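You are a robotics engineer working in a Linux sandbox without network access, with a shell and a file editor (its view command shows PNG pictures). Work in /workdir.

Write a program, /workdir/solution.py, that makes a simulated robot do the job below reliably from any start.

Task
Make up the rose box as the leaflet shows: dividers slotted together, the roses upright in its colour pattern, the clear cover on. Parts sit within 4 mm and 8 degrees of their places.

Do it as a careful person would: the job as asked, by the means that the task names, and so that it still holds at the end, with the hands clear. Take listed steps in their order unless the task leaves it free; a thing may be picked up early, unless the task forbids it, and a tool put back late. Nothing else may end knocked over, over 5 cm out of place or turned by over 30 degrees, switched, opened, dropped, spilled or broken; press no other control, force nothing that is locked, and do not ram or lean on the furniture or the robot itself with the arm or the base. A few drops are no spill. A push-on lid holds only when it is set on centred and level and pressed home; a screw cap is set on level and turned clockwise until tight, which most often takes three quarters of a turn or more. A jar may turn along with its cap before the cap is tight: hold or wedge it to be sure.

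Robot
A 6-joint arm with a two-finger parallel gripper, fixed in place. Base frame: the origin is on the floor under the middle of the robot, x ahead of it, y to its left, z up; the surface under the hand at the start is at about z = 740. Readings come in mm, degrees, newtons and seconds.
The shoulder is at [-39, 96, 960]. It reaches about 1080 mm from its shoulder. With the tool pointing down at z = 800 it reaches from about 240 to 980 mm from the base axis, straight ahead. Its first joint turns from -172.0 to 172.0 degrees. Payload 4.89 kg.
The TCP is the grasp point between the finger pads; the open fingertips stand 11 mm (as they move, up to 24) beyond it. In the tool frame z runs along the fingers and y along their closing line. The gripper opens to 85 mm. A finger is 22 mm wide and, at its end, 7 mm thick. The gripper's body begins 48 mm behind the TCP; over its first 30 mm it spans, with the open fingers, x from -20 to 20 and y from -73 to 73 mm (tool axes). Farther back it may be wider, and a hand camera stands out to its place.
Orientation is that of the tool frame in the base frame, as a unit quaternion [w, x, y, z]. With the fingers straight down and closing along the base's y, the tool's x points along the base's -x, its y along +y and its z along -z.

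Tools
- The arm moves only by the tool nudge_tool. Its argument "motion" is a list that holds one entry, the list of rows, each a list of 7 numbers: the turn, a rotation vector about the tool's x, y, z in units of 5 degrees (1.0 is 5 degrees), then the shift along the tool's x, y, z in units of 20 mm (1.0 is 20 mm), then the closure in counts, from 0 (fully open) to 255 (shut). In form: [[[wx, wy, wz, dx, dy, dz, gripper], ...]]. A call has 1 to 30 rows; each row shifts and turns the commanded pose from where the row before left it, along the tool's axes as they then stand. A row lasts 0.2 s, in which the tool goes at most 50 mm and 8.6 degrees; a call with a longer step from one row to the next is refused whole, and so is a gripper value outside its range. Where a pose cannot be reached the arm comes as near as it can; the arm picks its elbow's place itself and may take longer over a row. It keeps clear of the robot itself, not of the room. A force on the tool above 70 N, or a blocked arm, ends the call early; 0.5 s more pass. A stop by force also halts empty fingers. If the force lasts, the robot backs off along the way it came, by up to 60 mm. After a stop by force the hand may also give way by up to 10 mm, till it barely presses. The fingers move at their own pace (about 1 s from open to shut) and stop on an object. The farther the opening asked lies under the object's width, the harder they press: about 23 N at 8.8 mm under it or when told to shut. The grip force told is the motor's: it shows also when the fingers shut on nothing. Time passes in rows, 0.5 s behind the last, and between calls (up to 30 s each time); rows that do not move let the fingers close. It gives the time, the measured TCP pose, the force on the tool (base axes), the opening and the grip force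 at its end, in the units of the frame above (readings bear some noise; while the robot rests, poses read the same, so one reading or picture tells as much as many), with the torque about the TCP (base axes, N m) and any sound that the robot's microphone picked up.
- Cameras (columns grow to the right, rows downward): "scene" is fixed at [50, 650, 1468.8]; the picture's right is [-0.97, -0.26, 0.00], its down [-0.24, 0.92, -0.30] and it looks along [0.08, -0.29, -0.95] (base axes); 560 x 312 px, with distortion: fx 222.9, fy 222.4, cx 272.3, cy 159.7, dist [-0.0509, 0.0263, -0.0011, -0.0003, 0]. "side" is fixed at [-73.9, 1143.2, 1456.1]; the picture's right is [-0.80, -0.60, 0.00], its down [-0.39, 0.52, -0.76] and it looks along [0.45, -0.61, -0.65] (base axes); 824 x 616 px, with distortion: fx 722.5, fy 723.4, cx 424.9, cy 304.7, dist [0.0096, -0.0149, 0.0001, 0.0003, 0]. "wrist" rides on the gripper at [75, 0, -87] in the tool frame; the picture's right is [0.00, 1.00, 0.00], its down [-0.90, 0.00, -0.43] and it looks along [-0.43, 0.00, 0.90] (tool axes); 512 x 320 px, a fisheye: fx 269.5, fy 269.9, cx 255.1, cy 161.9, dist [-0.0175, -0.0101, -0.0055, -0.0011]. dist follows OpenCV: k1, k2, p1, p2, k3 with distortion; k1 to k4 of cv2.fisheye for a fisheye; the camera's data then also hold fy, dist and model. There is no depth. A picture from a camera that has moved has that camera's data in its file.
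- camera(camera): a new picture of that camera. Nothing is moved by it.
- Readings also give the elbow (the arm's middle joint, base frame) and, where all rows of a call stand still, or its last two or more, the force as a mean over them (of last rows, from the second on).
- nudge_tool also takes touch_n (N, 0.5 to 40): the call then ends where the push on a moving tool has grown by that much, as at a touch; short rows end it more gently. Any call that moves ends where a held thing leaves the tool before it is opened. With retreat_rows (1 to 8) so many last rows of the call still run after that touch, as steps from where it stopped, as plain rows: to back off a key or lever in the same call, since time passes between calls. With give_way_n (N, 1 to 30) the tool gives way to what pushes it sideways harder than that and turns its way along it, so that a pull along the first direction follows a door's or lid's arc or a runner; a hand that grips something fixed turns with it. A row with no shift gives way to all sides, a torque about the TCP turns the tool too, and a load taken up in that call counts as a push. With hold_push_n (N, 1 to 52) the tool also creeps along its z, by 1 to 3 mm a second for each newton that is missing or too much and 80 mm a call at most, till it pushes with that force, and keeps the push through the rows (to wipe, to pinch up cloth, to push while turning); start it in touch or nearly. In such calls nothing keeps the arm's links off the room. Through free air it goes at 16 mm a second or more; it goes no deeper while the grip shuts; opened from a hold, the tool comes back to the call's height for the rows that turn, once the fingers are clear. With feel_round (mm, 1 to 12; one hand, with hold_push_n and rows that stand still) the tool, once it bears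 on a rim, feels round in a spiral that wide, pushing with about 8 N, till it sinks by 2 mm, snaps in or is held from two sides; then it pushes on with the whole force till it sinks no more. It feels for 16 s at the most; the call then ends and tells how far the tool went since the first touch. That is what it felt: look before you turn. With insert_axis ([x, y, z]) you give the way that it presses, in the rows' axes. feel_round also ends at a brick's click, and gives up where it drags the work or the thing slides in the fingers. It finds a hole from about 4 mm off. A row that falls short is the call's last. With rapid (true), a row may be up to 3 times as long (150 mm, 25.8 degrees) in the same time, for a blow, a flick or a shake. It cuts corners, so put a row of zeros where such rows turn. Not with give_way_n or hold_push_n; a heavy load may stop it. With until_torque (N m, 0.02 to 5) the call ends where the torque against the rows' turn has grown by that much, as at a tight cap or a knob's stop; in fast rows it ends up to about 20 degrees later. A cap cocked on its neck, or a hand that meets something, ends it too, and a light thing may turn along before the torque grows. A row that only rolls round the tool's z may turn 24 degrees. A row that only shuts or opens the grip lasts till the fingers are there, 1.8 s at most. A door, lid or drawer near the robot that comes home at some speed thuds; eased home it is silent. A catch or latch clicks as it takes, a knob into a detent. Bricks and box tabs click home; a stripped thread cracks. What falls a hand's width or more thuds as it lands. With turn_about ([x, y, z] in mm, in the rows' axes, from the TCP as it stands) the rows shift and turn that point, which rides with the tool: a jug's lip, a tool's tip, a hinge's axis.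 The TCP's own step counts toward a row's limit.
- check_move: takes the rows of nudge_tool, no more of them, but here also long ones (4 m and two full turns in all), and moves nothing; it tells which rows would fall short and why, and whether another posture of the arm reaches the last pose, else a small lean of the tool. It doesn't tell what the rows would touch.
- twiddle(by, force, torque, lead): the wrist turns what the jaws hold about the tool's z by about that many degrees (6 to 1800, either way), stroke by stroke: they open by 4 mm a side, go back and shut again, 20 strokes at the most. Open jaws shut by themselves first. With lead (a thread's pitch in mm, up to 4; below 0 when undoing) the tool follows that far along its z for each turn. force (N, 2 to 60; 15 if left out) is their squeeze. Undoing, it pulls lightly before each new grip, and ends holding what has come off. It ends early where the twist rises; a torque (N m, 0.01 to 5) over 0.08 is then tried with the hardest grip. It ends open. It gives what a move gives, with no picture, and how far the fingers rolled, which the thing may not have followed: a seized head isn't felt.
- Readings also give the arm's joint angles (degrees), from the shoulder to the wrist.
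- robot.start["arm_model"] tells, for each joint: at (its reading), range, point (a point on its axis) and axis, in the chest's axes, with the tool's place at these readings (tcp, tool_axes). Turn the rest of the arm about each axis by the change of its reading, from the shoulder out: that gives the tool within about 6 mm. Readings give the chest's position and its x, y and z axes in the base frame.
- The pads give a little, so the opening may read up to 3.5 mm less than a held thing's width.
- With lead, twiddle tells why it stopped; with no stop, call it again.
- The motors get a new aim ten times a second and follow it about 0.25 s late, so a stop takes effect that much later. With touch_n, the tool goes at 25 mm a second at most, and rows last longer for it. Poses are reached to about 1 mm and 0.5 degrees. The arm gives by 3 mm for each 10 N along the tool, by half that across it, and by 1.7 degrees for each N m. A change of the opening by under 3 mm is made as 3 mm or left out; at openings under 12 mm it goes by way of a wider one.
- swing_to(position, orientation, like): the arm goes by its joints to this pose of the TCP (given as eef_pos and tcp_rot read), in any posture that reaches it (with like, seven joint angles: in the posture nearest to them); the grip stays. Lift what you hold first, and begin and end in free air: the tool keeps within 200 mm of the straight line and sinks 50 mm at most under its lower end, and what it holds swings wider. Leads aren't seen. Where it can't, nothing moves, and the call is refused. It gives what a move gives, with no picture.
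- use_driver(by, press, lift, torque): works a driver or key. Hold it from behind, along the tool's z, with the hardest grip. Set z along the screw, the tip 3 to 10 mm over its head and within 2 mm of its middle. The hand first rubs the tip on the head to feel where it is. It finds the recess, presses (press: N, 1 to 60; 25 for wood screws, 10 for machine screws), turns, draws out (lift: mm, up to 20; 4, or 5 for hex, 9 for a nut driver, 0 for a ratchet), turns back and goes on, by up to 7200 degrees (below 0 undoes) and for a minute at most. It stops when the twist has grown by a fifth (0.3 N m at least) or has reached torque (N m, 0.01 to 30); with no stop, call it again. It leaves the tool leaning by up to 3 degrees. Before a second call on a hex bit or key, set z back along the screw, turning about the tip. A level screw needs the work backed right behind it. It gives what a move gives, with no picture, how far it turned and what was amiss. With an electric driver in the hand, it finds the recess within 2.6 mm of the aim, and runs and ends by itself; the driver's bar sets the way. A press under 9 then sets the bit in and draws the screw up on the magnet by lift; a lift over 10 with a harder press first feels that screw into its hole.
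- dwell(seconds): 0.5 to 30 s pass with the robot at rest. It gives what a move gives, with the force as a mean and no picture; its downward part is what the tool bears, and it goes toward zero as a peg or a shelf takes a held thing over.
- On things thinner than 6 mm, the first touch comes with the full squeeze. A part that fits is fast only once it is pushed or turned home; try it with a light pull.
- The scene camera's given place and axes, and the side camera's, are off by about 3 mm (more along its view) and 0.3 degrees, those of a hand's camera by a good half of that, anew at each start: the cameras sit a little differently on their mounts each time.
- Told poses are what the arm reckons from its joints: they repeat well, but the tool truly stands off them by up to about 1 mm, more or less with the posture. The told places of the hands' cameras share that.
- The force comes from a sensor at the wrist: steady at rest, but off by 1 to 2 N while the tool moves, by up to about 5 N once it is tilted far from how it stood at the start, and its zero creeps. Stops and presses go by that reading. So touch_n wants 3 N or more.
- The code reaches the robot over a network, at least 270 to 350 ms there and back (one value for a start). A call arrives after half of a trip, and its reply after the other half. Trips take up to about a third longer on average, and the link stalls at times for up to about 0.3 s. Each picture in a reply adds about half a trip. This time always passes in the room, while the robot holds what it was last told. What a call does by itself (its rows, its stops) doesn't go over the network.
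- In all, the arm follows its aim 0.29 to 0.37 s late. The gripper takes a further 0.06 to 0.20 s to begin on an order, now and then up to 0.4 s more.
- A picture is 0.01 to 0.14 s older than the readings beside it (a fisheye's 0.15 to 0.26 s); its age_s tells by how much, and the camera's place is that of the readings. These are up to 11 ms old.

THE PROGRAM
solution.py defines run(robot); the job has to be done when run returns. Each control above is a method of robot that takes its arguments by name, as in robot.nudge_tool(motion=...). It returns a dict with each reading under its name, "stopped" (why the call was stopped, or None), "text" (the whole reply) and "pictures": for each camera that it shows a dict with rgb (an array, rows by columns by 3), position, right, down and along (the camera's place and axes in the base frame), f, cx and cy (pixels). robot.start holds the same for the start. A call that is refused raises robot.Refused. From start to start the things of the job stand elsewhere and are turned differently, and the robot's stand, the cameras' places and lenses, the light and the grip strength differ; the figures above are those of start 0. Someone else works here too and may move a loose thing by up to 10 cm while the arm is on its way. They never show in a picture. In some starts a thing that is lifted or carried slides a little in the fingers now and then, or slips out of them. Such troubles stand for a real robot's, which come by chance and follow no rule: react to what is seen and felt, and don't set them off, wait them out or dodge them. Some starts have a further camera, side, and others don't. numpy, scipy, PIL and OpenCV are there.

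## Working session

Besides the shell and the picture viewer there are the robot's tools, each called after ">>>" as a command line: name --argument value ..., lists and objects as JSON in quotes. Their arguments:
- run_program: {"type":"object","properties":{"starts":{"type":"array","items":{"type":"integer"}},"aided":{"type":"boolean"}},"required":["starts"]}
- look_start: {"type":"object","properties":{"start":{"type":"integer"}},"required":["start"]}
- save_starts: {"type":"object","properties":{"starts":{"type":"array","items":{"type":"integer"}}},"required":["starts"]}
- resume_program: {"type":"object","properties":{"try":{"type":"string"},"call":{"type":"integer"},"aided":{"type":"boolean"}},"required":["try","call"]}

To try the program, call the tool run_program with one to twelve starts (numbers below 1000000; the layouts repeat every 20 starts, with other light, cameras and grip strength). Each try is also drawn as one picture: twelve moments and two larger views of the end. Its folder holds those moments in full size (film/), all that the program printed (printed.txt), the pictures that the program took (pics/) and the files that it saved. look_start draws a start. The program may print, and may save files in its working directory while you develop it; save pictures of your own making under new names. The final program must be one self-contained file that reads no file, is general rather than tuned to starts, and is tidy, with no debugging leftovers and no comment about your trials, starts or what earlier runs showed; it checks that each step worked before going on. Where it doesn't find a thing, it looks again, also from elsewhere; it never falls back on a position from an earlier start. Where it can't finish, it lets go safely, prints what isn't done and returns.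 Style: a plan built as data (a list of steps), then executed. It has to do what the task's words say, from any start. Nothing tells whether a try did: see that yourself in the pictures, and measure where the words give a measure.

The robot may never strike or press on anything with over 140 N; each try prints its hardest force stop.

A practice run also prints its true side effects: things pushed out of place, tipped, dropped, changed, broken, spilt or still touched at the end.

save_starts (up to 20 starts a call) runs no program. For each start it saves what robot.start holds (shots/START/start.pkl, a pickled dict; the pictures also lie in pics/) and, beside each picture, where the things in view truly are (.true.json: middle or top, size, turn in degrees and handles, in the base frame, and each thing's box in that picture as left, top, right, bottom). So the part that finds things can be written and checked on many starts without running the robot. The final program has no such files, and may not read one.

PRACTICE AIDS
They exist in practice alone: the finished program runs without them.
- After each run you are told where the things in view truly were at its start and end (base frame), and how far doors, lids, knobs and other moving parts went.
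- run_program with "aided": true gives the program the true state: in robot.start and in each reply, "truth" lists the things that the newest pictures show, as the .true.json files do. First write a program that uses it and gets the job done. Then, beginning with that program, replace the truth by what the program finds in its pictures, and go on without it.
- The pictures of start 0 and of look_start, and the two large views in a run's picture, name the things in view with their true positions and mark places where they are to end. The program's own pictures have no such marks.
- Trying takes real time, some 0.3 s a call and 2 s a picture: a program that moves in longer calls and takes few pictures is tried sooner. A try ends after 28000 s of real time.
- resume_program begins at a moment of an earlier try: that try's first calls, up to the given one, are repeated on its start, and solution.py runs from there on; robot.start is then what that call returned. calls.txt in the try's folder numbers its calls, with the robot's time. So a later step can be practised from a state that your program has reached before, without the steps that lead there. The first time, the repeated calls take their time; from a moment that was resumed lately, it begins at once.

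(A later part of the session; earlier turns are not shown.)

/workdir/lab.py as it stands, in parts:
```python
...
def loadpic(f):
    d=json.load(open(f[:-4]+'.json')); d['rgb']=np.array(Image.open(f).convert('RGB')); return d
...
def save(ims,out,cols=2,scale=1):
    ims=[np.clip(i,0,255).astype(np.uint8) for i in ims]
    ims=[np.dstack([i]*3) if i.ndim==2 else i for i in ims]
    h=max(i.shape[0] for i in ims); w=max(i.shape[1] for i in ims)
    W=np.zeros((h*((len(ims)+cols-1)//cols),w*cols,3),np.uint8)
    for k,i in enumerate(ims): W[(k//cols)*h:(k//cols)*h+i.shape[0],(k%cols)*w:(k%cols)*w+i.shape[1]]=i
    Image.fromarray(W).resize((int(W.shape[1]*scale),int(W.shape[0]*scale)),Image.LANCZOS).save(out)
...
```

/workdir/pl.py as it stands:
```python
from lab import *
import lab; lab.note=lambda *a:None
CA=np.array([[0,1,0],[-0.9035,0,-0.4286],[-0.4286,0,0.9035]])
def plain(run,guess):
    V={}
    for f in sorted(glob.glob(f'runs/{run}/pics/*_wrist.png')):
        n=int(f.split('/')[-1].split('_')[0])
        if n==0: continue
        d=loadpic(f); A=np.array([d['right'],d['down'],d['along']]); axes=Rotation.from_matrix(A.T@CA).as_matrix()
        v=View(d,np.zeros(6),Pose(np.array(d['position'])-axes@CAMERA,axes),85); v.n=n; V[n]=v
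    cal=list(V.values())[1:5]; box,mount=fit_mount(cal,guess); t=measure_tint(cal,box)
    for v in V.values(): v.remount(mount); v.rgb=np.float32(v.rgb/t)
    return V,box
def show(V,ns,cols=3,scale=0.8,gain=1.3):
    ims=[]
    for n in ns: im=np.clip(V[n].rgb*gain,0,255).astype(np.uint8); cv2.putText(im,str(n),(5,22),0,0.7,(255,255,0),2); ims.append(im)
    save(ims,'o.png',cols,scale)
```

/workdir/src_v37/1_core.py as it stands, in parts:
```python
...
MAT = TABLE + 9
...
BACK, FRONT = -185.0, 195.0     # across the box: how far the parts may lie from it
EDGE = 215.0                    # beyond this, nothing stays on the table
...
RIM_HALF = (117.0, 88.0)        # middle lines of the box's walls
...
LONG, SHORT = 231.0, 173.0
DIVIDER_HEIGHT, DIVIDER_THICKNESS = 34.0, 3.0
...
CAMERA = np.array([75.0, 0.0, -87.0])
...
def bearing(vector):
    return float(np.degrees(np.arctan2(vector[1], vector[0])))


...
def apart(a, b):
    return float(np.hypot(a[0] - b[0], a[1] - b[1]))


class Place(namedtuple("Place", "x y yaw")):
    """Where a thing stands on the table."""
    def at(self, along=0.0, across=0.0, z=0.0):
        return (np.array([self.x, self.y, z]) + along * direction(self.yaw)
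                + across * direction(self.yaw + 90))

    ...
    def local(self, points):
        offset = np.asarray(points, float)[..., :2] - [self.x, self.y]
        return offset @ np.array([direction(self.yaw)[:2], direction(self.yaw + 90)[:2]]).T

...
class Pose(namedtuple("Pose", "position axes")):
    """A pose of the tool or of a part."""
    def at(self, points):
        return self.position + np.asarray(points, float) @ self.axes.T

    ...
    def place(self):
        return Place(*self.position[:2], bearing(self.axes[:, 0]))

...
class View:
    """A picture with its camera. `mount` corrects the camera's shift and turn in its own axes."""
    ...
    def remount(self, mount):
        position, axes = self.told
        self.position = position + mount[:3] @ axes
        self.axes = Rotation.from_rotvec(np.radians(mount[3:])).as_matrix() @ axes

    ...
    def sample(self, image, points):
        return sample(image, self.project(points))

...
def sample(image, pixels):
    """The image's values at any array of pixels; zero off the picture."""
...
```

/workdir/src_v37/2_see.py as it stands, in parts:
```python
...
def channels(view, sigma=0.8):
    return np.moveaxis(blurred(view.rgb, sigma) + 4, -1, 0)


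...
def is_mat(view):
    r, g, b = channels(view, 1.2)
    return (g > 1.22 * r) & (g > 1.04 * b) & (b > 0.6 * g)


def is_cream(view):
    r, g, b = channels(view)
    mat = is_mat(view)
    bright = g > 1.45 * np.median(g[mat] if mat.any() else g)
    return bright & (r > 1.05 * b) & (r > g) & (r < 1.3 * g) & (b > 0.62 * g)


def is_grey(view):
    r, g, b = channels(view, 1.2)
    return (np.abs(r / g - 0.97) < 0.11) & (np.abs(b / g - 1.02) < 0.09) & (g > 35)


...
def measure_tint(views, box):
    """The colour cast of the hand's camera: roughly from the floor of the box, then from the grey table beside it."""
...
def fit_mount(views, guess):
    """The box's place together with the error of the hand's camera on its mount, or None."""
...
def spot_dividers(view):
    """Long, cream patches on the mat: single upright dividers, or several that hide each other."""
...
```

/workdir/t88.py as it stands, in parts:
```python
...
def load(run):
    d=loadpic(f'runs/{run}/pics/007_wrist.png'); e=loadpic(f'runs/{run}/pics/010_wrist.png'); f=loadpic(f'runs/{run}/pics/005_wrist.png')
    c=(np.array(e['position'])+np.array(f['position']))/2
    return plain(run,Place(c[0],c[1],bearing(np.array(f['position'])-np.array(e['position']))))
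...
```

```bash
cd /workdir && grep -n "spot_dividers" src/*.py && sed -n 1,330p src/3_job.py
```

```text
src/2_see.py:150:def spot_dividers(view):
src/3_job.py:164:        return [blob for blob in spot_dividers(view) if self.on_bench(blob.place) and not self.in_box(blob.place, 20)


# ---------------------------------------------------------------- the job

DIVIDER_BITE, DIVIDER_LEAD = 15.0, 80.0     # the grip's depth, and its distance from the near end
ROSE_OPEN, ROSE_GRIP = 52.0, 40.0           # paper roses bear only a light squeeze
ROSE_OPENINGS = (41.0, ROSE_OPEN)
# How far the fingertips pass the middle of a rose's head, at taking and at placing.
ROSE_BITES = ((5, 5), (4, 1), (1, 4), (1, 1), (1.5, -1.5), (0, 0))
NUDGES = (0, 0.9, -0.9, 1.8, -1.8, 0.4, -0.4, 2.7, -2.7)    # sideways tries at a slot

Held = namedtuple("Held", "refuge opening check")       # the refuge is where the part is put after a setback


def rose_obstacle(head):
    return Obstacle(Place(*head[:2], 0), (0, 0), HEAD_RADIUS + 1, head[2] + 17)


def level_obstacle(z):
    return Obstacle(Place(0, 0, 0), (1e4, 1e4), 0, z)


def tips_at(point, axes, opening):
    """The pose that has the fingertips at a point when the fingers stand at this opening."""
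    return Pose(point - axes[:, 2] * tip_length(opening), axes)


def rose_pose(head, axes, bite):
    """The pose that has a rose's head between the pads, `bite` short of the fingertips."""
    return tips_at(head + bite * axes[:, 2], axes, ROSE_GRIP)


def rose_grasps(rose):
    """The options (cost, pose, opening) at a rose in any attitude: across its head, or else from head to foot."""
    for by, roll, lean in product(range(0, 360, 15), (0, 15, -15, 30, -30), range(-45, 46, 5)):
        heading = bearing(rose.axis) + by
        axes = turn(direction(heading), roll) @ attitude(heading, lean)
        slant, slant_upright = np.degrees(np.arccos(np.clip(-axes[:, 2] @ np.array([UP, rose.axis]).T, -1, 1)))
        skew = abs(axes[:, 1] @ rose.axis)
        if skew < 0.27:
            middle, opening = rose.head, ROSE_OPEN
            cost = 40 * skew + (max(slant, slant_upright) if slant_upright < 52 else 70 + slant / 2)
        elif skew > 0.96:
            middle = rose.head - (HEAD_HEIGHT - ROSE_HEIGHT / 2) * rose.axis
            opening = ROSE_OPEN + ROSE_HEIGHT - 2 * HEAD_RADIUS
            cost = 85 + slant / 2 + 400 * (1 - skew)
        else:
            continue
        for (bite, risk), shift in product(((8, 0), (4, 20), (1, 42), (-1.5, 70)), (0, 7, -7)):
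            pose = rose_pose(middle + shift * axes[:, 0], axes, bite)
            yield cost + risk + 0.7 * abs(roll) + 2 * abs(shift), pose, opening


def divider_pose(place, length, top, lean=0.0):
    """The pose that has an upright divider between the pads."""
    point = place.at(DIVIDER_LEAD - length / 2, 0, top - DIVIDER_BITE)
    return tips_at(point, attitude(place.yaw, lean), DIVIDER_THICKNESS)


class Job:
    """What is known of the work place, and the things that can be done there."""

    def __init__(self, robot):
        self.robot, self.arm = robot, Arm(robot, self.holds)
        self.mount, self.tint, self.generator = np.zeros(6), 1.0, np.random.default_rng(0)
        self.bench = self.box = self.cover = None
        self.views, self.dividers, self.roses, self.stale = [], [], [], True
        self.filled = set()             # the cells that have their rose
        self.held = None                # the part in the hand
        self.cover_spot = None          # where the cover stood before it was lifted
        self.stood = []                 # fallen dividers that are seen to stand again
        self.vain = None                # the way of righting a divider that was last tried in vain
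        self.firmer = False             # whether the latest rose stayed behind when it was lifted
        self.upset = False              # whether a rose may have come to rest on top of something
        self.tried = []                 # the poses in which the fingers have been put to a part

    # ---- looking

    def look(self):
        picture = self.robot.camera(camera="wrist")["pictures"]["wrist"]
        return View(picture, self.mount, self.arm.pose, self.arm.width, self.tint)

    def look_from(self, pose, z=TRAVEL):
        if not self.held:
            self.arm.opening = WIDEST
        self.arm.travel(self.arm.within_reach(pose), z)
        return self.look()

    def look_at(self, point, heading, back=0.0):
        """A view along a heading, with the camera so far back from a point and the TCP at its height."""
        return self.look_from(camera_pose(point - back * direction(heading), heading), point[2])

    def look_down_on(self, point, z):
        """A view from straight above a point; for a far one the hand turns aside and slants outward."""
        outward = self.arm.outward(point)
        poses = [camera_pose(np.array([*point[:2], z]), outward + by) for by in (0, 60, 100, 140)]
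        slanted = [poses[-1].turned(direction(outward - 90), slant, poses[-1].at(CAMERA)) for slant in (10, 20, 30)]
        return self.look_from(self.arm.first_in_reach(poses + slanted), z)

    def box_candidates(self):
        """Points at which the box may be, from ever further looks."""
        arm = self.arm
        if self.box:
            yield self.box.at()[:2]
        else:
            yield from spot_box([View(picture) for picture in self.robot.start["pictures"].values()], arm.base)[:3]
        ahead = arm.outward(arm.pose.position)
        for by in (0, 50, -50, 100, -100):
            heading = np.clip(ahead + by, -130, 130)
            view = self.look_from(Pose(arm.base * [1, 1, 0] + 480 * direction(heading) + (SURVEY + 50) * UP,
                                       attitude(heading, 10)), SURVEY)
            scene = View(self.robot.camera(camera="scene")["pictures"]["scene"])
            yield from spot_box([view, scene], arm.base)[:2]

    def search_for_box(self):
        for point in self.box_candidates():
            pose = camera_pose(np.array([*point, SURVEY]), self.arm.outward(point))
            view = self.look_from(pose.moved(-110 * direction(pose.heading)), SURVEY)
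            fit = fit_mount([view], search_box(view, point))
            if fit:
                return fit[0].facing(self.box.yaw if self.box else self.arm.easier(fit[0], fit[0].yaw + 90) + 90)
        raise Setback("the box isn't to be seen")

    def find_box(self):
        """Find the box, and use its rim to learn how the hand's camera sits on its mount."""
        box = self.search_for_box()
        views = [self.look_from(Pose(box.at(z=z), attitude(box.yaw - 90 + by)), z)
                 for by, z in ((-90, 900), (0, 900), (90, 900), (0, 850))]
        fit = fit_mount(views, box)
        if not fit:
            raise Setback("the box's rim doesn't show in all views")
        self.box, self.mount = fit
        self.bench, self.tint = self.box, measure_tint(views, self.box)
        note("box", self.box, "mount", self.mount)

    def measure_box(self, viewpoint, z):
        """Measure the box anew from the pose `viewpoint()`, and give that view."""
        for _ in range(4):
            view = self.look_from(viewpoint(), z)
            box = fit_box(view, self.box)
            note("  box", box)
            if box:
                self.box, shift = box, apart(box, self.box)
                if shift < 3:
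                    return view
            elif self.held:
                break
            else:
                self.box = self.search_for_box()
        raise Setback("the box isn't where it was")

    def look_into_box(self, along=0.0, across=50.0):
        return self.measure_box(lambda: camera_pose(self.box.at(0.7 * along, across + 30, TRAVEL), self.box.yaw - 90),
                                TRAVEL - 20)

    def in_box(self, point, margin=0.0):
        return bool(np.all(np.abs(self.box.local(point)) < np.add(RIM_HALF, margin)))

    def on_bench(self, point):
        """Whether a point lies between the leaflet, which stands behind the box, and the table's edge."""
        return BACK < self.bench.local(point)[1] < EDGE

    def loose_dividers(self, view):
        return [blob for blob in spot_dividers(view) if self.on_bench(blob.place) and not self.in_box(blob.place, 20)
                and not (self.cover and np.all(np.abs(self.cover.local(blob.place)) < np.add(COVER_HALF, 10)))]

    def survey(self, wide=False):
        """Look over the work place along the box's long axis and list where the parts are."""
        if self.views:
            self.look_into_box()
        spots = [(along, 80) for along in (-330, -150, 30, 210, 390)]
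        if wide:
            spots += [(570, 80), *((along, -50) for along in (540, 380, 220, 60, -100, -260, -420)), (-510, 80),
                      *((along, 190) for along in (-330, -150, 30, 210, 390))]
        self.views, self.dividers, self.roses, self.stale = [], [], [], False
        for spot in spots:
            point = self.bench.at(*spot, SURVEY)
            heading = self.arm.easier(point, self.bench.yaw)
            self.views.append(self.look_from(Pose(point + 15 * direction(heading), attitude(heading)), SURVEY))
        seen = [(apart(rose.head, view.position), rose) for view in self.views for rose in spot_roses(view)
                if self.on_bench(rose.head)]
        for _, rose in sorted(seen, key=lambda entry: entry[0]):
            if all(apart(rose.head, other.head) > 32 for other in self.roses):
                self.roses.append(rose)
        self.cover = search_cover(self.views, self.box, 650)
        blobs = [blob for view in self.views for blob in self.loose_dividers(view)]
        for blob in sorted(blobs, key=lambda blob: 2 * blob.width - blob.length):
            if all(apart(blob.place, other) > 70 for other in self.dividers):
                self.dividers.append(blob.place)
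        note("survey", self.dividers, self.cover, len(self.roses), [(r.colour[0], r.head[:2].round()) for r in self.roses])

    def searching(self, find):
        """The result of `find()`, with a new and then a wider survey as long as it gives none."""
        for wide in (False, True) if self.stale else (None, False, True):
            if wide is not None:
                self.survey(wide)
            found = find()
            if found:
                return found
        raise Setback("the part isn't to be seen")

    def obstacles(self, but=None, divided=True):
        """All that stands on the table, but for the rose whose head is at `but`."""
        a, b = RIM_HALF
        things = []
        if divided:
            things += [Obstacle(self.box, RIM_HALF, 0, FLOOR)]
            things += [Obstacle(self.slot(*slot), (slot[0] / 2, 0), DIVIDER_THICKNESS, FLOOR + DIVIDER_HEIGHT)
                       for _, *slot in DIVIDERS]
        things += [Obstacle(self.bench.shifted(0, LEAFLET - LEAFLET_SLOPE * height - 50), (180, 50), 0, TABLE + height)
                   for height in (20, 45, 70, 110)]
        things += [Obstacle(self.box.shifted(side * a, 0), (0, b), WALL + 2.5, RIM) for side in (-1, 1)]
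        things += [Obstacle(self.box.shifted(0, side * b), (a, 0), WALL + 2.5, RIM) for side in (-1, 1)]
        heads = [rose.head for rose in self.roses] + [self.box.at(*cell, FLOOR + HEAD_HEIGHT) for cell in self.filled]
        things += [rose_obstacle(head) for head in heads if but is None or apart(head, but) > 28]
        if self.cover:
            things += [Obstacle(self.cover, COVER_HALF, 2, MAT + COVER_HEIGHT)]
        return things

    def free_place(self, length, obstacles):
        """A bare stretch of the mat, well away from everything, at which the arm moves freely."""
        grid = Grid(self.box, 600, 5.0)
        points = grid.at(MAT)
        bare = np.max([view.sample(is_mat(view) * view.clear, points) for view in self.views], 0) > 0.5
        room = grid.cell * cv2.distanceTransform(morphed(bare, cv2.MORPH_CLOSE), cv2.DIST_L2, 3)
        room = np.minimum(2 * room, np.min([obstacle.distance(points) for obstacle in obstacles], 0))
        strain = 0.2 * np.maximum(np.abs(np.linalg.norm(grid.xy - self.arm.base[:2], axis=-1) - 620) - 100, 0)
        strain += np.maximum(np.abs(self.bench.local(points) - (100, 20)) - (280, 140), 0) @ (0.2, 3)
        options = []
        for yaw in self.box.yaw + np.arange(0, 180, 15):
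            along, across = grid.stencil(length / 2 + 5, yaw)
            least = cv2.erode(room, np.uint8((np.abs(along) < length / 2 + 3) & (np.abs(across) < 3)))
            merit = np.minimum(least, 70) + 3 * np.minimum(least, 25) - strain
            options.append((merit.max(), Place(*grid.xy.reshape(-1, 2)[merit.argmax()], yaw)))
        note("  free", max(options))
        return max(options)[1]

    # ---- handling

    def take(self, pose, opening, grip, check):
        """Go down to a pose from just above it and shut to `grip`; `check()` tells whether the part is held."""
        self.tried.append(pose)
        if self.arm.move(pose, 5, touch=4):
            raise Setback("the fingers met something on the way down")
        self.held = Held(pose, opening, check)
        self.arm.shut(grip)

    def holds(self):
        return bool(self.held and self.held.check())

    def check_hold(self):
        if not self.holds():
            raise Setback("the part isn't in the fingers")

    def let_go(self):
        self.arm.set_opening(self.held.opening)
        self.held = None
        self.arm.move(self.arm.within_reach(self.arm.aim.moved(40 * UP)), 14)

    def recover(self, z=TRAVEL):
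        """Put down what the hand still holds and get it clear, up to the height `z`."""
        arm, self.stale, self.upset = self.arm, True, True
        for _ in range(3):
            try:
                if self.holds():
                    arm.rise(arm.aim.position[2] + 40, 10)
                    arm.travel(arm.within_reach(self.held.refuge.moved(65 * UP)), COVER_TRAVEL, 25)
                    arm.move(self.held.refuge, 4, touch=5)
                if self.held:
                    self.let_go()
                return arm.rise(z)
            except Setback:
                continue

    # ---- the dividers

    def measure_divider(self, near, length):
        """The place of an upright divider of this length about `near`, seen along its plane, or None."""
        top = MAT + DIVIDER_HEIGHT
        for aside in (0, 40, -80, 0, 0):
            near = near.facing(self.arm.outward(near))
            view = self.look_from(camera_pose(near.at(-100, 0, TRAVEL + 10), near.yaw))
            blobs = self.loose_dividers(view)
            note("  blobs", blobs)
            if not blobs:
                return None
            fitting = [blob.place for blob in blobs if abs(blob.length - length) < 14 and blob.width < 22]
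            if not fitting:
                near = max(blobs, key=lambda blob: blob.length).place.shifted(0, aside)
                continue
            near = min(fitting, key=lambda place: apart(place, near)).facing(view.pose.heading)
            if abs(near.local(view.position)[1]) < 30 and abs(wrap(near.yaw - view.pose.heading)) < 4:
                line = fit_top_edge(view, near, top, (8 - length / 2, length / 2 - 30), 5)
                place = line and fit_near_end(view, line, length, top, 8)
                if place and abs(place.local(view.position)[1]) < 8:
                    self.dividers = [place] + [other for other in self.dividers if apart(other, place) > 30]
                    return place
                near = place or near
        return None

    def find_divider(self, length):
        return next(filter(None, (self.measure_divider(near, length) for near in self.dividers)), None)

    def slot(self, length, along, across):
        place = self.box.shifted(along, across, 0 if length == LONG else 90)
        return place.facing(self.arm.outward(place))

    def slot_divider(self, length, along, across):
        """See to it that a divider stands in its slot, down on the floor of the box."""
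        slot, top = partial(self.slot, length, along, across), FLOOR + DIVIDER_HEIGHT
        if not fit_top_edge(self.look_into_box(along, across), slot(), top, (-60, 60), 4):
            self.move_divider(self.searching(lambda: self.find_divider(length)), length, slot)
        proud = self.press_home(slot(), top)
        if proud > 2.5:
            self.take_divider(slot(), length, top + proud)
        if abs(proud) > 2.5:
            raise Setback("the divider isn't down in its slot")

    def place_to_stand(self, plate, grasp, obstacles):
        """A free place for a plate that is held at `grasp`, and the pose that stands it there."""
        arm, place = self.arm, self.free_place(plate.length, obstacles)
        along = (grasp.position - plate.pose.position) @ plate.pose.axes[:, 0]
        standing = [place.shifted(by=by).pose(MAT + DIVIDER_HEIGHT / 2) for by in (0, 180)]
        goals = [grasp.along_with(plate.pose, pose.varied([0, 0, 0, 0, -along / 40, 0])) for pose in standing]
        return place, arm.within_reach(max(goals, key=lambda goal: (arm.reaches(goal), -abs(arm.posture(goal)[1]))))

    def take_divider(self, place, length, top, lean=0.0):
        """Take an upright divider. Its refuge is the bare mat if there is room, as the rack's slots are narrow."""
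        arm, grasp, obstacles = self.arm, divider_pose(place, length, top, lean), self.obstacles()
        _, refuge = self.place_to_stand(Plate(place.pose(top - DIVIDER_HEIGHT / 2), length), grasp, obstacles)
```

```bash
cd /workdir && cat t88.py t95.py lab.py && ls runs | tail -60 | tr '\n' ' '
```

```text
from pl import *
def load(run):
    d=loadpic(f'runs/{run}/pics/007_wrist.png'); e=loadpic(f'runs/{run}/pics/010_wrist.png'); f=loadpic(f'runs/{run}/pics/005_wrist.png')
    c=(np.array(e['position'])+np.array(f['position']))/2
    return plain(run,Place(c[0],c[1],bearing(np.array(f['position'])-np.array(e['position']))))
if __name__=='__main__':
    V,box=load('043_start316'); print(box)
    b=box
    for n in (107,137,146,154,167,200):
        b=fit_box(V[n],b,walls=2) or b; print(n,b,V[n].pose.position,V[n].pose.axes[:,2])
    ims=[np.clip(V[n].rgb*1.3,0,255) for n in (137,156,158,167,200,209)]
    W,box=load('043_start293'); print(box)
    ns=[n for n in W if 520<n<566]; print(ns)
    save(ims,'o.png',3,1)
from t88 import *
V,box=load('045_start309'); print(box, list(V)[:30])
ns=list(V)
ims=[np.array(Image.open(f'runs/045_start309/pics/{n:03d}_wrist.png').convert('RGB')) for n in ns[8:14]]
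ims+=[is_cream(V[n])*255 for n in ns[11:14]]
save(ims,'o.png',3,1)
for n in ns[5:22]: print(n,V[n].pose.position.round(),spot_dividers(V[n]))
import json, glob, pickle, numpy as np, cv2, sys
from PIL import Image
np.set_printoptions(suppress=True,precision=3,linewidth=220)
def note(*a): print(*a)
exec(open('src/1_core.py').read()); exec(open('src/2_see.py').read())
def loadpic(f):
    d=json.load(open(f[:-4]+'.json')); d['rgb']=np.array(Image.open(f).convert('RGB')); return d
def views(run,mount=np.zeros(6)):
    fs=sorted(glob.glob(f'runs/{run}/pics/*_wrist.png'),key=lambda f:int(f.split('/')[-1].split('_')[0]))
    fs=[f for f in fs if not f.endswith('/000_wrist.png')]
    L=[json.loads(l) for l in open(f'runs/{run}/log.jsonl')]
    L=[l for l in L if l['cam']=='wrist']
    out=[]
    for f,l in zip(fs[-len(L):],L):
        w,x,y,z=l['rot']
        v=View(loadpic(f),np.array(l.get('mount',mount),float),Pose(np.array(l['eef']),Rotation.from_quat([x,y,z,w]).as_matrix()),l['w']); v.file=f; v.log=l
        out.append(v)
    import re
    m=re.search(r'#(\d+) picture wrist\nbox P\((.*?)\)',open(f'runs/{run}/dev.txt').read())
    t=measure_tint([v for v in out if v.log['n']<=int(m.group(1))][-4:],Place(*eval(m.group(2))))
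    for v in out: v.rgb=np.float32(v.rgb/t); v.tint=t
    return out
def truth(s):
    T={}
    for f in glob.glob(f'shots/{s}/**/*.true.json',recursive=True):
        d=json.load(open(f))
        for t in (d if isinstance(d,list) else d.get('things',[])): T[t['name']]=t
    return T
def save(ims,out,cols=2,scale=1):
    ims=[np.clip(i,0,255).astype(np.uint8) for i in ims]
    ims=[np.dstack([i]*3) if i.ndim==2 else i for i in ims]
    h=max(i.shape[0] for i in ims); w=max(i.shape[1] for i in ims)
    W=np.zeros((h*((len(ims)+cols-1)//cols),w*cols,3),np.uint8)
    for k,i in enumerate(ims): W[(k//cols)*h:(k//cols)*h+i.shape[0],(k%cols)*w:(k%cols)*w+i.shape[1]]=i
    Image.fromarray(W).resize((int(W.shape[1]*scale),int(W.shape[0]*scale)),Image.LANCZOS).save(out)
MOUNTS={0:[0.05,1.24,1.49,.2,-.17,-.03],6:[1.14,-.12,.29,.2,.15,.03],9:[.33,1.94,2.45,.1,-.18,-.02],15:[.53,-1.12,.91,.15,-.15,-.01],16:[1.38,-.38,-1.82,.03,-.34,-.02]}
041_start260 041_start261 041_start263 041_start265 041_start266 041_start269 041_start270 041_start271 041_start272 041_start275 041_start276 041_start279 042_start280 042_start281 042_start282 042_start283 042_start284 042_start285 042_start286 042_start287 042_start289 042_start290 042_start295 042_start296 043_start288 043_start291 043_start292 043_start293 043_start294 043_start297 043_start298 043_start299 043_start300 043_start305 043_start310 043_start316 044_start281 044_start283 044_start285 044_start286 044_start288 044_start290 044_start292 044_start293 044_start295 044_start296 044_start298 044_start300 045_start301 045_start302 045_start303 045_start304 045_start306 045_start307 045_start309 045_start312 045_start313 045_start315 045_start318 045_start319 
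```

```bash
cd /workdir && cat pl.py; for r in runs/04[1-5]_*; do echo -n "$(basename $r):$(ls $r/pics 2>/dev/null | wc -l) "; done; echo; cat > t96.py <<'E'
from t88 import *
V,box=load('045_start309'); ns=list(V); print(ns[:24])
ims=[]
for n in (29,32):
    v=V[n]; r,g,b=channels(v); m=is_cream(v)&(v.clear>0.5)
    print(n, np.percentile((r/b)[m],[5,10,25,50,75,90,95]), np.histogram((r/b)[m],np.arange(1.0,1.6,0.03))[0])
    ims+=[v.rgb, m*255, (m&(r>1.15*b))*255]
save(ims,'o.png',3,1)
E
python3 t96.py | tail -8
```

```text
from lab import *
import lab; lab.note=lambda *a:None
CA=np.array([[0,1,0],[-0.9035,0,-0.4286],[-0.4286,0,0.9035]])
def plain(run,guess):
    V={}
    for f in sorted(glob.glob(f'runs/{run}/pics/*_wrist.png')):
        n=int(f.split('/')[-1].split('_')[0])
        if n==0: continue
        d=loadpic(f); A=np.array([d['right'],d['down'],d['along']]); axes=Rotation.from_matrix(A.T@CA).as_matrix()
        v=View(d,np.zeros(6),Pose(np.array(d['position'])-axes@CAMERA,axes),85); v.n=n; V[n]=v
    cal=list(V.values())[1:5]; box,mount=fit_mount(cal,guess); t=measure_tint(cal,box)
    for v in V.values(): v.remount(mount); v.rgb=np.float32(v.rgb/t)
    return V,box
def show(V,ns,cols=3,scale=0.8,gain=1.3):
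    ims=[]
    for n in ns: im=np.clip(V[n].rgb*gain,0,255).astype(np.uint8); cv2.putText(im,str(n),(5,22),0,0.7,(255,255,0),2); ims.append(im)
    save(ims,'o.png',cols,scale)
041_start260:708 041_start261:688 041_start263:336 041_start265:476 041_start266:614 041_start269:788 041_start270:606 041_start271:436 041_start272:532 041_start275:524 041_start276:512 041_start279:518 042_start280:362 042_start281:546 042_start282:442 042_start283:276 042_start284:336 042_start285:282 042_start286:358 042_start287:468 042_start289:478 042_start290:296 042_start295:424 042_start296:342 043_start288:290 043_start291:372 043_start292:244 043_start293:444 043_start294:276 043_start297:412 043_start298:326 043_start299:478 043_start300:410 043_start305:290 043_start310:296 043_start316:386 044_start281:196 044_start283:196 044_start285:196 044_start286:258 044_start288:196 044_start290:204 044_start292:140 044_start293:192 044_start295:196 044_start296:308 044_start298:190 044_start300:252 045_start301:282 045_start302:282 045_start303:408 045_start304:336 045_start306:290 045_start307:498 045_start309:954 045_start312:364 045_start313:334 045_start315:284 045_start318:292 045_start319:282 
[2, 5, 7, 10, 12, 15, 17, 19, 22, 24, 27, 29, 32, 34, 36, 39, 41, 43, 46, 48, 51, 53, 56, 58]
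29 [1.059 1.071 1.23  1.267 1.277 1.393 1.436] [    0  2239  3095   551   448  1528  1137  1934 13727  9242   989  1129  1377  1673   935   545   273   239   147   114]
32 [1.055 1.061 1.168 1.269 1.353 1.443 1.484] [   0 3286 4516  599  411  734  945 1577 7113 6313  992 1244 1697 2175 1674 1343  486  227  168  115]
```

View /workdir/o.png

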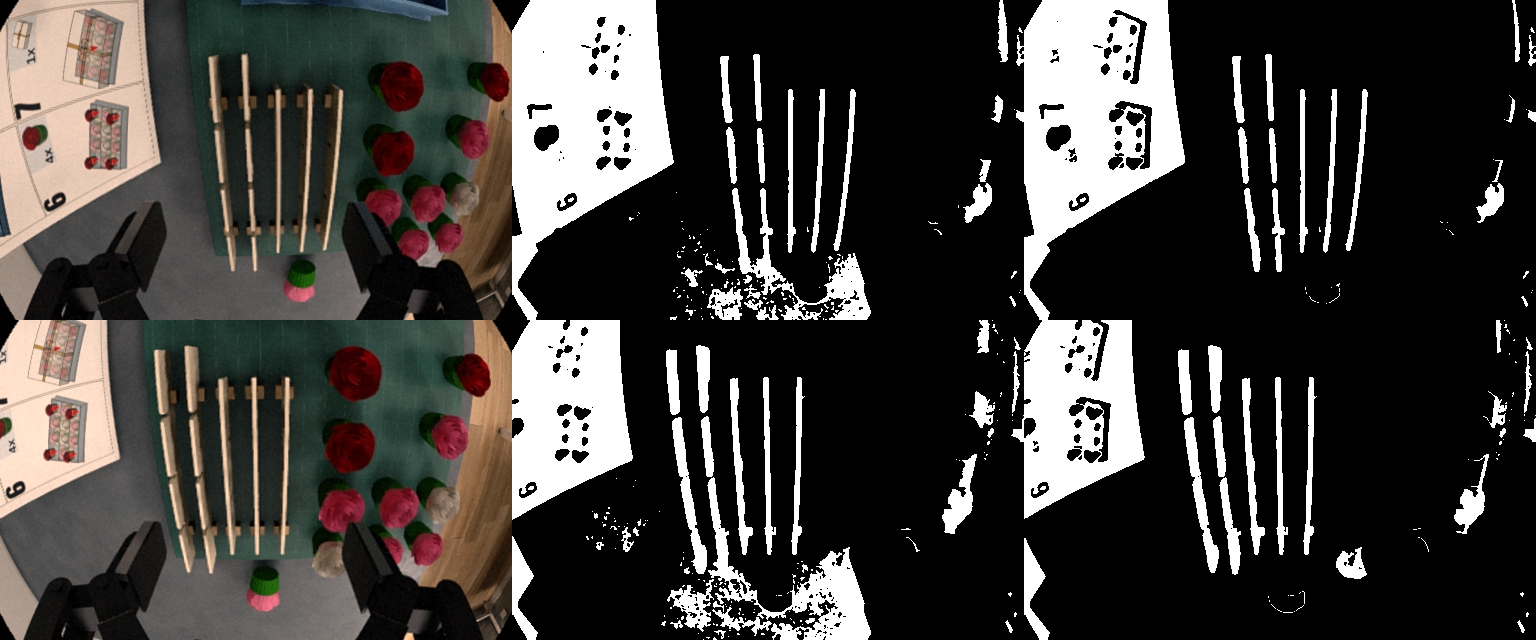

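```bash
cd /workdir && cat > t97.py <<'E'
from pl import *
import lab, sys
lab.note=lambda *a:None
def light(run,upto=22):
    d=loadpic(f'runs/{run}/pics/007_wrist.png'); e=loadpic(f'runs/{run}/pics/010_wrist.png'); f=loadpic(f'runs/{run}/pics/005_wrist.png')
    c=(np.array(e['position'])+np.array(f['position']))/2
    guess=Place(c[0],c[1],bearing(np.array(f['position'])-np.array(e['position'])))
    V={}
    fs=sorted(glob.glob(f'runs/{run}/pics/*_wrist.png'),key=lambda f:int(f.split('/')[-1].split('_')[0]))[1:upto+1]
    for f in fs:
        n=int(f.split('/')[-1].split('_')[0])
        d=loadpic(f); A=np.array([d['right'],d['down'],d['along']]); axes=Rotation.from_matrix(A.T@CA).as_matrix()
        v=View(d,np.zeros(6),Pose(np.array(d['position'])-axes@CAMERA,axes),85); v.n=n; V[n]=v
    cal=list(V.values())[1:5]; box,mount=fit_mount(cal,guess); t=measure_tint(cal,box)
    for v in V.values(): v.remount(mount); v.rgb=np.float32(v.rgb/t)
    return V,box,t
def cream_with(k):
    def f(view):
        r, g, b = channels(view)
        mat = is_mat(view)
        bright = g > 1.45 * np.median(g[mat] if mat.any() else g)
        return bright & (r > k * b) & (r > g) & (r < 1.3 * g) & (b > 0.62 * g)
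    return f
if __name__=='__main__':
  runs=[r.split('/')[-1] for r in sorted(glob.glob('runs/04[1235]_*'))][::-1][int(sys.argv[1])::2]
  for run in runs:
    try: V,box,t=light(run,14)
    except Exception as ex: print(run,'skip',repr(ex)[:40],flush=True); continue
    out=[]; ratios=[]; table=[]
    for k in (1.05,1.12,1.15):
        lab.is_cream=cream_with(k); cnt=[]
        for v in list(V.values())[10:]:
            bl=[b for b in lab.spot_dividers(v) if b.width<22 and BACK<box.local(b.place)[1]<EDGE]
            cnt.append('%d/%d'%(sum(abs(b.length-LONG)<14 for b in bl),sum(abs(b.length-SHORT)<14 for b in bl)))
            if k==1.05:
                r,g,b_=channels(v)
                for b in bl:
                    if min(abs(b.length-LONG),abs(b.length-SHORT))<14:
                        p=np.array([b.place.at(x,0,MAT+DIVIDER_HEIGHT) for x in np.linspace(-0.45,0.45,40)*b.length])
                        m=v.sample(lab.is_cream(v),p)>0.9
                        ratios+=list(v.sample(r/b_,p)[m])
                m=is_grey(v)&(v.clear>0.5)&(g>1.45*np.median(g[is_mat(v)])) if is_mat(v).any() else np.zeros(g.shape,bool)
                table+=list((r/b_)[m][::20])
        out.append(' '.join(cnt))
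    print(run,' | '.join(out),' div',np.percentile(ratios,[2,10,50]).round(2) if ratios else None,'table',np.percentile(table,[50,98]).round(2) if table else None,flush=True)
E
(timeout 200 python3 t97.py 0 > a.txt 2>&1 & timeout 200 python3 t97.py 1 > b.txt 2>&1; wait); sort a.txt b.txt | grep -v "^ "
```

```text
041_start260 0/0 0/0 0/0 0/0 | 0/0 0/0 0/0 0/0 | 0/0 0/0 0/0 0/0  div None table [1.09 1.15]
041_start261 0/1 1/3 2/3 0/0 | 0/1 1/3 2/3 0/0 | 0/1 1/3 2/3 0/0  div [1.24 1.26 1.3 ] table [1.03 1.15]
041_start263 0/0 2/3 0/0 0/0 | 0/0 2/3 0/0 0/0 | 0/0 2/3 0/0 0/0  div [1.25 1.27 1.29] table [1.12 1.16]
041_start265 0/0 2/2 2/2 0/0 | 0/0 2/2 2/2 0/0 | 0/0 2/2 2/2 0/0  div [1.19 1.21 1.23] table [1.14 1.16]
041_start266 0/0 1/3 2/3 0/0 | 0/0 1/3 2/3 0/0 | 0/0 1/3 2/3 0/0  div [1.13 1.15 1.18] table [1.12 1.15]
041_start269 0/0 1/3 2/3 0/0 | 0/0 1/3 2/3 0/0 | 0/0 1/3 2/3 0/0  div [1.18 1.2  1.23] table [1.12 1.15]
041_start270 0/1 1/3 1/2 0/0 | 0/0 0/1 1/1 0/0 | 0/0 0/0 0/0 0/0  div [1.07 1.09 1.13] table [1.01 1.12]
041_start271 0/0 1/3 2/3 0/0 | 0/0 1/3 2/3 0/0 | 0/0 1/3 2/3 0/0  div [1.18 1.2  1.24] table [1.11 1.14]
041_start272 0/0 1/3 2/3 0/0 | 0/0 1/3 2/3 0/0 | 0/0 1/3 2/3 0/0  div [1.2  1.22 1.26] table [1.07 1.15]
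041_start275 0/0 1/2 2/3 0/0 | 0/0 1/2 2/3 0/0 | 0/0 1/2 2/3 0/0  div [1.17 1.19 1.21] table [1.04 1.16]
041_start276 0/0 2/2 2/2 0/0 | 0/0 2/2 2/2 0/0 | 0/0 2/2 2/2 0/0  div [1.22 1.23 1.24] table [1.02 1.15]
041_start279 0/0 2/3 2/3 0/0 | 0/0 2/3 2/3 0/0 | 0/0 2/3 2/3 0/0  div [1.27 1.28 1.3 ] table [1.02 1.14]
042_start280 0/0 2/3 0/0 0/0 | 0/0 2/3 0/0 0/0 | 0/0 2/3 0/0 0/0  div [1.23 1.25 1.28] table [1.06 1.16]
042_start281 0/0 1/3 2/3 0/0 | 0/0 1/3 2/3 0/0 | 0/0 1/3 2/3 0/0  div [1.22 1.24 1.27] table [1.02 1.14]
042_start282 0/0 2/3 0/0 0/0 | 0/0 2/3 0/0 0/0 | 0/0 2/3 0/0 0/0  div [1.23 1.24 1.27] table [1.09 1.15]
042_start283 0/0 2/3 0/0 0/0 | 0/0 2/3 0/0 0/0 | 0/0 2/3 0/0 0/0  div [1.21 1.25 1.29] table [1.02 1.15]
042_start284 0/0 2/3 0/0 0/0 | 0/0 2/3 0/0 0/0 | 0/0 1/3 0/0 0/0  div [1.11 1.13 1.17] table [1.08 1.14]
042_start285 0/0 1/3 2/3 0/0 | 0/0 1/3 2/3 0/0 | 0/0 1/2 2/3 0/0  div [1.12 1.14 1.17] table [1.12 1.14]
042_start286 0/0 2/2 2/2 0/0 | 0/0 2/2 2/2 0/0 | 0/0 2/2 2/2 0/0  div [1.26 1.27 1.29] table [1.03 1.16]
042_start287 0/0 1/3 2/3 0/0 | 0/0 1/3 2/3 0/0 | 0/0 1/3 2/3 0/0  div [1.23 1.29 1.41] table [1.03 1.12]
042_start289 0/0 2/3 0/0 0/0 | 0/0 2/3 0/0 0/0 | 0/0 1/3 0/0 0/0  div [1.12 1.14 1.17] table [1.08 1.12]
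042_start290 0/0 1/3 2/3 0/0 | 0/0 1/3 2/3 0/0 | 0/0 1/3 2/3 0/0  div [1.13 1.14 1.17] table [1.11 1.15]
042_start295 0/0 2/2 2/2 0/0 | 0/0 2/2 2/2 0/0 | 0/0 2/2 2/2 0/0  div [1.2  1.22 1.25] table [1.02 1.15]
042_start296 0/0 1/3 2/3 0/0 | 0/0 1/3 2/3 0/0 | 0/0 1/3 2/3 0/0  div [1.26 1.27 1.31] table [1.01 1.06]
043_start288 0/0 1/3 2/3 0/0 | 0/0 1/3 2/3 0/0 | 0/0 1/3 2/3 0/0  div [1.25 1.29 1.33] table [1.01 1.13]
043_start291 0/0 2/3 0/0 0/0 | 0/0 2/3 0/0 0/0 | 0/0 2/3 0/0 0/0  div [1.14 1.15 1.18] table [1.09 1.13]
043_start292 0/0 2/3 0/0 0/0 | 0/0 2/3 0/0 0/0 | 0/0 2/3 0/0 0/0  div [1.28 1.29 1.32] table [1.03 1.14]
043_start293 0/0 2/3 0/0 0/0 | 0/0 2/3 0/0 0/0 | 0/0 2/3 0/0 0/0  div [1.29 1.3  1.33] table [1.07 1.15]
043_start294 0/0 2/3 0/0 0/0 | 0/0 2/3 0/0 0/0 | 0/0 2/3 0/0 0/0  div [1.25 1.27 1.29] table [1.04 1.15]
043_start297 0/0 2/3 0/0 0/0 | 0/0 2/3 0/0 0/0 | 0/0 2/3 0/0 0/0  div [1.21 1.24 1.26] table [1.1  1.15]
043_start298 0/0 2/3 2/3 0/0 | 0/0 2/3 2/3 0/0 | 0/0 2/3 2/3 0/0  div [1.23 1.27 1.3 ] table [1.02 1.15]
043_start299 0/0 1/3 2/3 0/0 | 0/0 1/3 2/3 0/0 | 0/0 1/3 2/3 0/0  div [1.17 1.19 1.23] table [1.12 1.15]
043_start300 0/0 2/3 0/0 0/0 | 0/0 2/3 0/0 0/0 | 0/0 2/3 0/0 0/0  div [1.23 1.25 1.28] table [1.06 1.15]
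043_start305 0/0 1/3 2/3 0/0 | 0/1 1/2 2/3 0/0 | 0/1 1/2 1/2 0/0  div [1.1  1.11 1.15] table [1.11 1.15]
043_start310 0/0 1/3 2/3 0/0 | 0/0 1/3 2/3 0/0 | 0/0 1/3 2/3 0/0  div [1.23 1.24 1.26] table [1.08 1.16]
043_start316 0/1 1/3 2/3 0/0 | 0/1 1/3 2/3 0/0 | 0/1 1/3 2/3 0/0  div [1.23 1.24 1.26] table [1.08 1.16]
045_start301 0/0 1/3 2/3 0/0 | 0/0 1/3 2/3 0/0 | 0/0 1/3 2/3 0/0  div [1.17 1.19 1.24] table [1.02 1.15]
045_start302 0/0 1/3 2/3 0/0 | 0/0 1/3 2/3 0/0 | 0/0 1/3 2/3 0/0  div [1.31 1.34 1.39] table [1.02 1.12]
045_start303 0/0 2/3 0/0 0/0 | 0/0 2/3 0/0 0/0 | 0/0 2/3 0/0 0/0  div [1.24 1.26 1.29] table [1.02 1.16]
045_start304 0/0 2/3 0/0 0/0 | 0/0 2/3 0/0 0/0 | 0/0 2/3 0/0 0/0  div [1.19 1.21 1.23] table [1.12 1.15]
045_start306 0/0 1/3 2/3 0/0 | 0/0 1/3 2/3 0/0 | 0/0 1/3 2/3 0/0  div [1.14 1.16 1.21] table [1.1  1.15]
045_start307 0/0 2/3 0/0 0/0 | 0/0 2/3 0/0 0/0 | 0/0 2/3 0/0 0/0  div [1.21 1.23 1.27] table [1.02 1.15]
045_start309 0/0 0/2 0/3 0/3 | 0/0 2/3 2/3 0/3 | 0/0 2/3 2/3 0/3  div [1.29 1.35 1.41] table [1.05 1.11]
045_start312 0/0 2/3 2/3 0/0 | 0/0 2/3 2/3 0/0 | 0/0 2/3 2/3 0/0  div [1.22 1.23 1.27] table [1.09 1.15]
045_start313 0/0 1/3 2/3 2/3 | 0/0 1/3 2/3 2/3 | 0/0 1/3 2/3 2/3  div [1.22 1.23 1.26] table [1.03 1.14]
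045_start315 0/0 0/3 2/3 0/0 | 0/0 0/3 2/3 0/0 | 0/0 0/3 2/3 0/0  div [1.22 1.25 1.27] table [1.08 1.16]
045_start318 0/0 2/3 0/0 0/0 | 0/0 1/3 0/0 0/0 | 0/0 1/3 0/0 0/0  div [1.11 1.14 1.17] table [1.05 1.11]
045_start319 0/0 1/3 2/3 0/0 | 0/0 1/3 2/3 0/0 | 0/0 1/3 2/3 0/0  div [1.19 1.21 1.26] table [1.11 1.16]
```

```bash
cd /workdir && cat > t98.py <<'E'
from t97 import *
def ridge_with(k,size):
    def f(view):
        r, g, b = channels(view)
        mat = is_mat(view)
        bright = g > 1.45 * np.median(g[mat] if mat.any() else g)
        slim = r > k * cv2.morphologyEx(r, cv2.MORPH_OPEN, np.ones((size, size)))
        return bright & slim & (r > 0.97 * b) & (r > 0.95*g) & (r < 1.3 * g) & (b > 0.62 * g)
    return f
if __name__=='__main__':
  runs=[r.split('/')[-1] for r in sorted(glob.glob('runs/04[1235]_*'))][::-1][int(sys.argv[1])::2]
  for run in runs:
    try: V,box,t=light(run,40)
    except Exception as ex: print(run,'skip',repr(ex)[:40],flush=True); continue
    res=[]
    vs=[v for v in list(V.values())[10:] if v.axes[2][2]<-0.98 and v.position[2]>MAT+150]
    for f in (cream_with(1.05),ridge_with(1.3,19)):
        lab.is_cream=f
        res.append([[b for b in lab.spot_dividers(v) if BACK<box.local(b.place)[1]<EDGE and not np.all(np.abs(box.local(b.place))<np.add(RIM_HALF,20))] for v in vs])
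    fit=lambda b: b.width<22 and min(abs(b.length-LONG),abs(b.length-SHORT))<14
    same=0; worst=0; onlyA=0; onlyC=[]; other=[]
    for v,A,C in zip(vs,*res):
        for c in C:
            m=[a for a in A if fit(a) and apart(a.place,c.place)<10 and abs(a.length-c.length)<20]
            if fit(c) and m: same+=1; worst=max(worst,apart(m[0].place,c.place))
            elif fit(c): onlyC.append((v.n,*box.local(c.place).round().astype(int).tolist(),round(c.length),round(c.width)))
            elif all(apart(a.place,c.place)>70 for a in A): other.append((v.n,*box.local(c.place).round().astype(int).tolist(),round(c.length),round(c.width)))
        onlyA+=sum(fit(a) and not any(fit(c) and apart(a.place,c.place)<10 for c in C) for a in A)
    print(run[-3:],'same',same,'worst %.1f'%worst,'onlyA',onlyA,'onlyC',len(onlyC),onlyC[:4],'other',len(other),other[:2],flush=True)
E
(timeout 300 python3 t98.py 0 > a.txt 2>&1 & timeout 300 python3 t98.py 1 > b.txt 2>&1; wait); sort a.txt b.txt | grep -v "^ "; grep -n "^LONG\|SHORT *=\|SHORT," src/1_core.py | head -3
```

```text
260 same 0 worst 0.0 onlyA 0 onlyC 0 [] other 0 []
261 same 0 worst 0.0 onlyA 0 onlyC 0 [] other 0 []
263 same 0 worst 0.0 onlyA 0 onlyC 0 [] other 0 []
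265 same 0 worst 0.0 onlyA 0 onlyC 0 [] other 0 []
266 same 0 worst 0.0 onlyA 0 onlyC 0 [] other 0 []
269 same 0 worst 0.0 onlyA 0 onlyC 0 [] other 0 []
270 same 0 worst 0.0 onlyA 0 onlyC 0 [] other 0 []
271 same 0 worst 0.0 onlyA 0 onlyC 0 [] other 0 []
272 same 0 worst 0.0 onlyA 0 onlyC 0 [] other 0 []
275 same 0 worst 0.0 onlyA 0 onlyC 0 [] other 0 []
276 same 0 worst 0.0 onlyA 0 onlyC 0 [] other 0 []
279 same 0 worst 0.0 onlyA 0 onlyC 0 [] other 0 []
280 same 0 worst 0.0 onlyA 0 onlyC 0 [] other 0 []
281 same 0 worst 0.0 onlyA 0 onlyC 0 [] other 0 []
282 same 0 worst 0.0 onlyA 0 onlyC 0 [] other 0 []
283 same 0 worst 0.0 onlyA 0 onlyC 0 [] other 0 []
284 same 0 worst 0.0 onlyA 0 onlyC 0 [] other 0 []
285 same 0 worst 0.0 onlyA 0 onlyC 0 [] other 0 []
286 same 0 worst 0.0 onlyA 0 onlyC 0 [] other 0 []
287 same 0 worst 0.0 onlyA 0 onlyC 0 [] other 0 []
288 same 0 worst 0.0 onlyA 0 onlyC 0 [] other 0 []
289 same 0 worst 0.0 onlyA 0 onlyC 0 [] other 0 []
290 same 0 worst 0.0 onlyA 0 onlyC 0 [] other 0 []
291 same 0 worst 0.0 onlyA 0 onlyC 0 [] other 0 []
292 same 0 worst 0.0 onlyA 0 onlyC 0 [] other 0 []
293 same 0 worst 0.0 onlyA 0 onlyC 0 [] other 0 []
294 same 0 worst 0.0 onlyA 0 onlyC 0 [] other 0 []
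295 same 0 worst 0.0 onlyA 0 onlyC 0 [] other 0 []
296 same 0 worst 0.0 onlyA 0 onlyC 0 [] other 0 []
297 same 0 worst 0.0 onlyA 0 onlyC 0 [] other 0 []
298 same 0 worst 0.0 onlyA 0 onlyC 0 [] other 0 []
299 same 0 worst 0.0 onlyA 0 onlyC 0 [] other 0 []
300 same 0 worst 0.0 onlyA 0 onlyC 0 [] other 0 []
301 same 0 worst 0.0 onlyA 0 onlyC 0 [] other 0 []
302 same 0 worst 0.0 onlyA 0 onlyC 0 [] other 0 []
303 same 0 worst 0.0 onlyA 0 onlyC 0 [] other 0 []
304 same 0 worst 0.0 onlyA 0 onlyC 0 [] other 0 []
305 same 0 worst 0.0 onlyA 0 onlyC 0 [] other 0 []
306 same 0 worst 0.0 onlyA 0 onlyC 0 [] other 0 []
307 same 0 worst 0.0 onlyA 0 onlyC 0 [] other 0 []
309 same 0 worst 0.0 onlyA 0 onlyC 0 [] other 0 []
310 same 0 worst 0.0 onlyA 0 onlyC 0 [] other 0 []
312 same 0 worst 0.0 onlyA 0 onlyC 0 [] other 0 []
313 same 0 worst 0.0 onlyA 0 onlyC 0 [] other 0 []
315 same 0 worst 0.0 onlyA 0 onlyC 0 [] other 0 []
316 same 0 worst 0.0 onlyA 0 onlyC 0 [] other 0 []
318 same 0 worst 0.0 onlyA 0 onlyC 0 [] other 0 []
319 same 0 worst 0.0 onlyA 0 onlyC 0 [] other 0 []
33:LONG, SHORT = 231.0, 173.0
```

```bash
cd /workdir && sed -i 's/if v.axes\[2\]\[2\]<-0.98 and v.position\[2\]>MAT+150/if v.pose.position[2]>MAT+130/' t98.py && (timeout 400 python3 t98.py 0 > a.txt 2>&1 & timeout 400 python3 t98.py 1 > b.txt 2>&1; wait); sort a.txt b.txt | grep -v "^ "
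```

```text
260 same 10 worst 3.4 onlyA 0 onlyC 0 [] other 0 []
261 same 28 worst 0.7 onlyA 0 onlyC 0 [] other 0 []
263 same 28 worst 1.1 onlyA 0 onlyC 0 [] other 0 []
265 same 27 worst 1.0 onlyA 0 onlyC 0 [] other 0 []
266 same 28 worst 1.0 onlyA 0 onlyC 0 [] other 0 []
269 same 27 worst 1.0 onlyA 0 onlyC 0 [] other 0 []
270 same 41 worst 5.3 onlyA 0 onlyC 13 [(32, 285, -91, 231, 11), (32, 286, -66, 173, 6), (65, 286, -119, 228, 13), (67, 286, -13, 170, 8)] other 0 []
271 same 27 worst 1.4 onlyA 0 onlyC 0 [] other 0 []
272 same 27 worst 1.1 onlyA 0 onlyC 0 [] other 0 []
275 same 26 worst 1.0 onlyA 0 onlyC 1 [(31, 278, -119, 219, 12)] other 0 []
276 same 28 worst 1.0 onlyA 0 onlyC 0 [] other 0 []
279 same 28 worst 0.7 onlyA 0 onlyC 0 [] other 0 []
280 same 23 worst 1.0 onlyA 0 onlyC 0 [] other 0 []
281 same 29 worst 1.1 onlyA 0 onlyC 1 [(79, 285, -61, 174, 19)] other 0 []
282 same 24 worst 1.1 onlyA 0 onlyC 0 [] other 0 []
283 same 23 worst 2.2 onlyA 0 onlyC 0 [] other 0 []
284 same 23 worst 1.6 onlyA 0 onlyC 0 [] other 0 []
285 same 27 worst 1.1 onlyA 0 onlyC 0 [] other 0 []
286 same 27 worst 1.0 onlyA 0 onlyC 0 [] other 0 []
287 same 24 worst 5.0 onlyA 0 onlyC 3 [(63, 285, -42, 174, 6), (66, 285, -42, 174, 6), (96, 285, -41, 174, 6)] other 0 []
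288 same 27 worst 1.1 onlyA 0 onlyC 0 [] other 0 []
289 same 23 worst 1.5 onlyA 0 onlyC 0 [] other 0 []
290 same 27 worst 1.4 onlyA 0 onlyC 0 [] other 0 []
291 same 23 worst 1.1 onlyA 0 onlyC 0 [] other 0 []
292 same 23 worst 1.1 onlyA 0 onlyC 0 [] other 0 []
293 same 23 worst 1.4 onlyA 0 onlyC 0 [] other 0 []
294 same 23 worst 1.1 onlyA 0 onlyC 0 [] other 0 []
295 same 28 worst 1.0 onlyA 0 onlyC 0 [] other 0 []
296 same 27 worst 1.0 onlyA 0 onlyC 0 [] other 0 []
297 same 23 worst 1.0 onlyA 0 onlyC 0 [] other 0 []
298 same 26 worst 2.0 onlyA 0 onlyC 0 [] other 1 [(187, 205, -59, 99, 25)]
299 same 28 worst 1.1 onlyA 0 onlyC 1 [(78, 286, -63, 175, 18)] other 0 []
300 same 23 worst 1.1 onlyA 0 onlyC 0 [] other 0 []
301 same 27 worst 0.8 onlyA 0 onlyC 0 [] other 0 []
302 same 27 worst 2.1 onlyA 0 onlyC 0 [] other 0 []
303 same 23 worst 1.1 onlyA 0 onlyC 0 [] other 0 []
304 same 23 worst 1.1 onlyA 0 onlyC 0 [] other 0 []
305 same 27 worst 1.1 onlyA 0 onlyC 0 [] other 0 []
306 same 27 worst 1.0 onlyA 0 onlyC 0 [] other 0 []
307 same 24 worst 1.1 onlyA 0 onlyC 0 [] other 0 []
309 same 39 worst 1.0 onlyA 0 onlyC 26 [(29, 285, -118, 233, 10), (29, 286, -92, 232, 12), (29, 286, -15, 174, 7), (32, 285, -88, 232, 15)] other 3 [(27, 254, -65, 201, 116), (53, 262, -1, 126, 35)]
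310 same 27 worst 1.1 onlyA 0 onlyC 0 [] other 0 []
312 same 28 worst 1.1 onlyA 0 onlyC 0 [] other 0 []
313 same 32 worst 1.4 onlyA 0 onlyC 0 [] other 0 []
315 same 26 worst 0.6 onlyA 0 onlyC 0 [] other 0 []
316 same 29 worst 1.1 onlyA 0 onlyC 0 [] other 0 []
318 same 23 worst 1.6 onlyA 0 onlyC 0 [] other 0 []
319 same 27 worst 0.7 onlyA 0 onlyC 0 [] other 0 []
```

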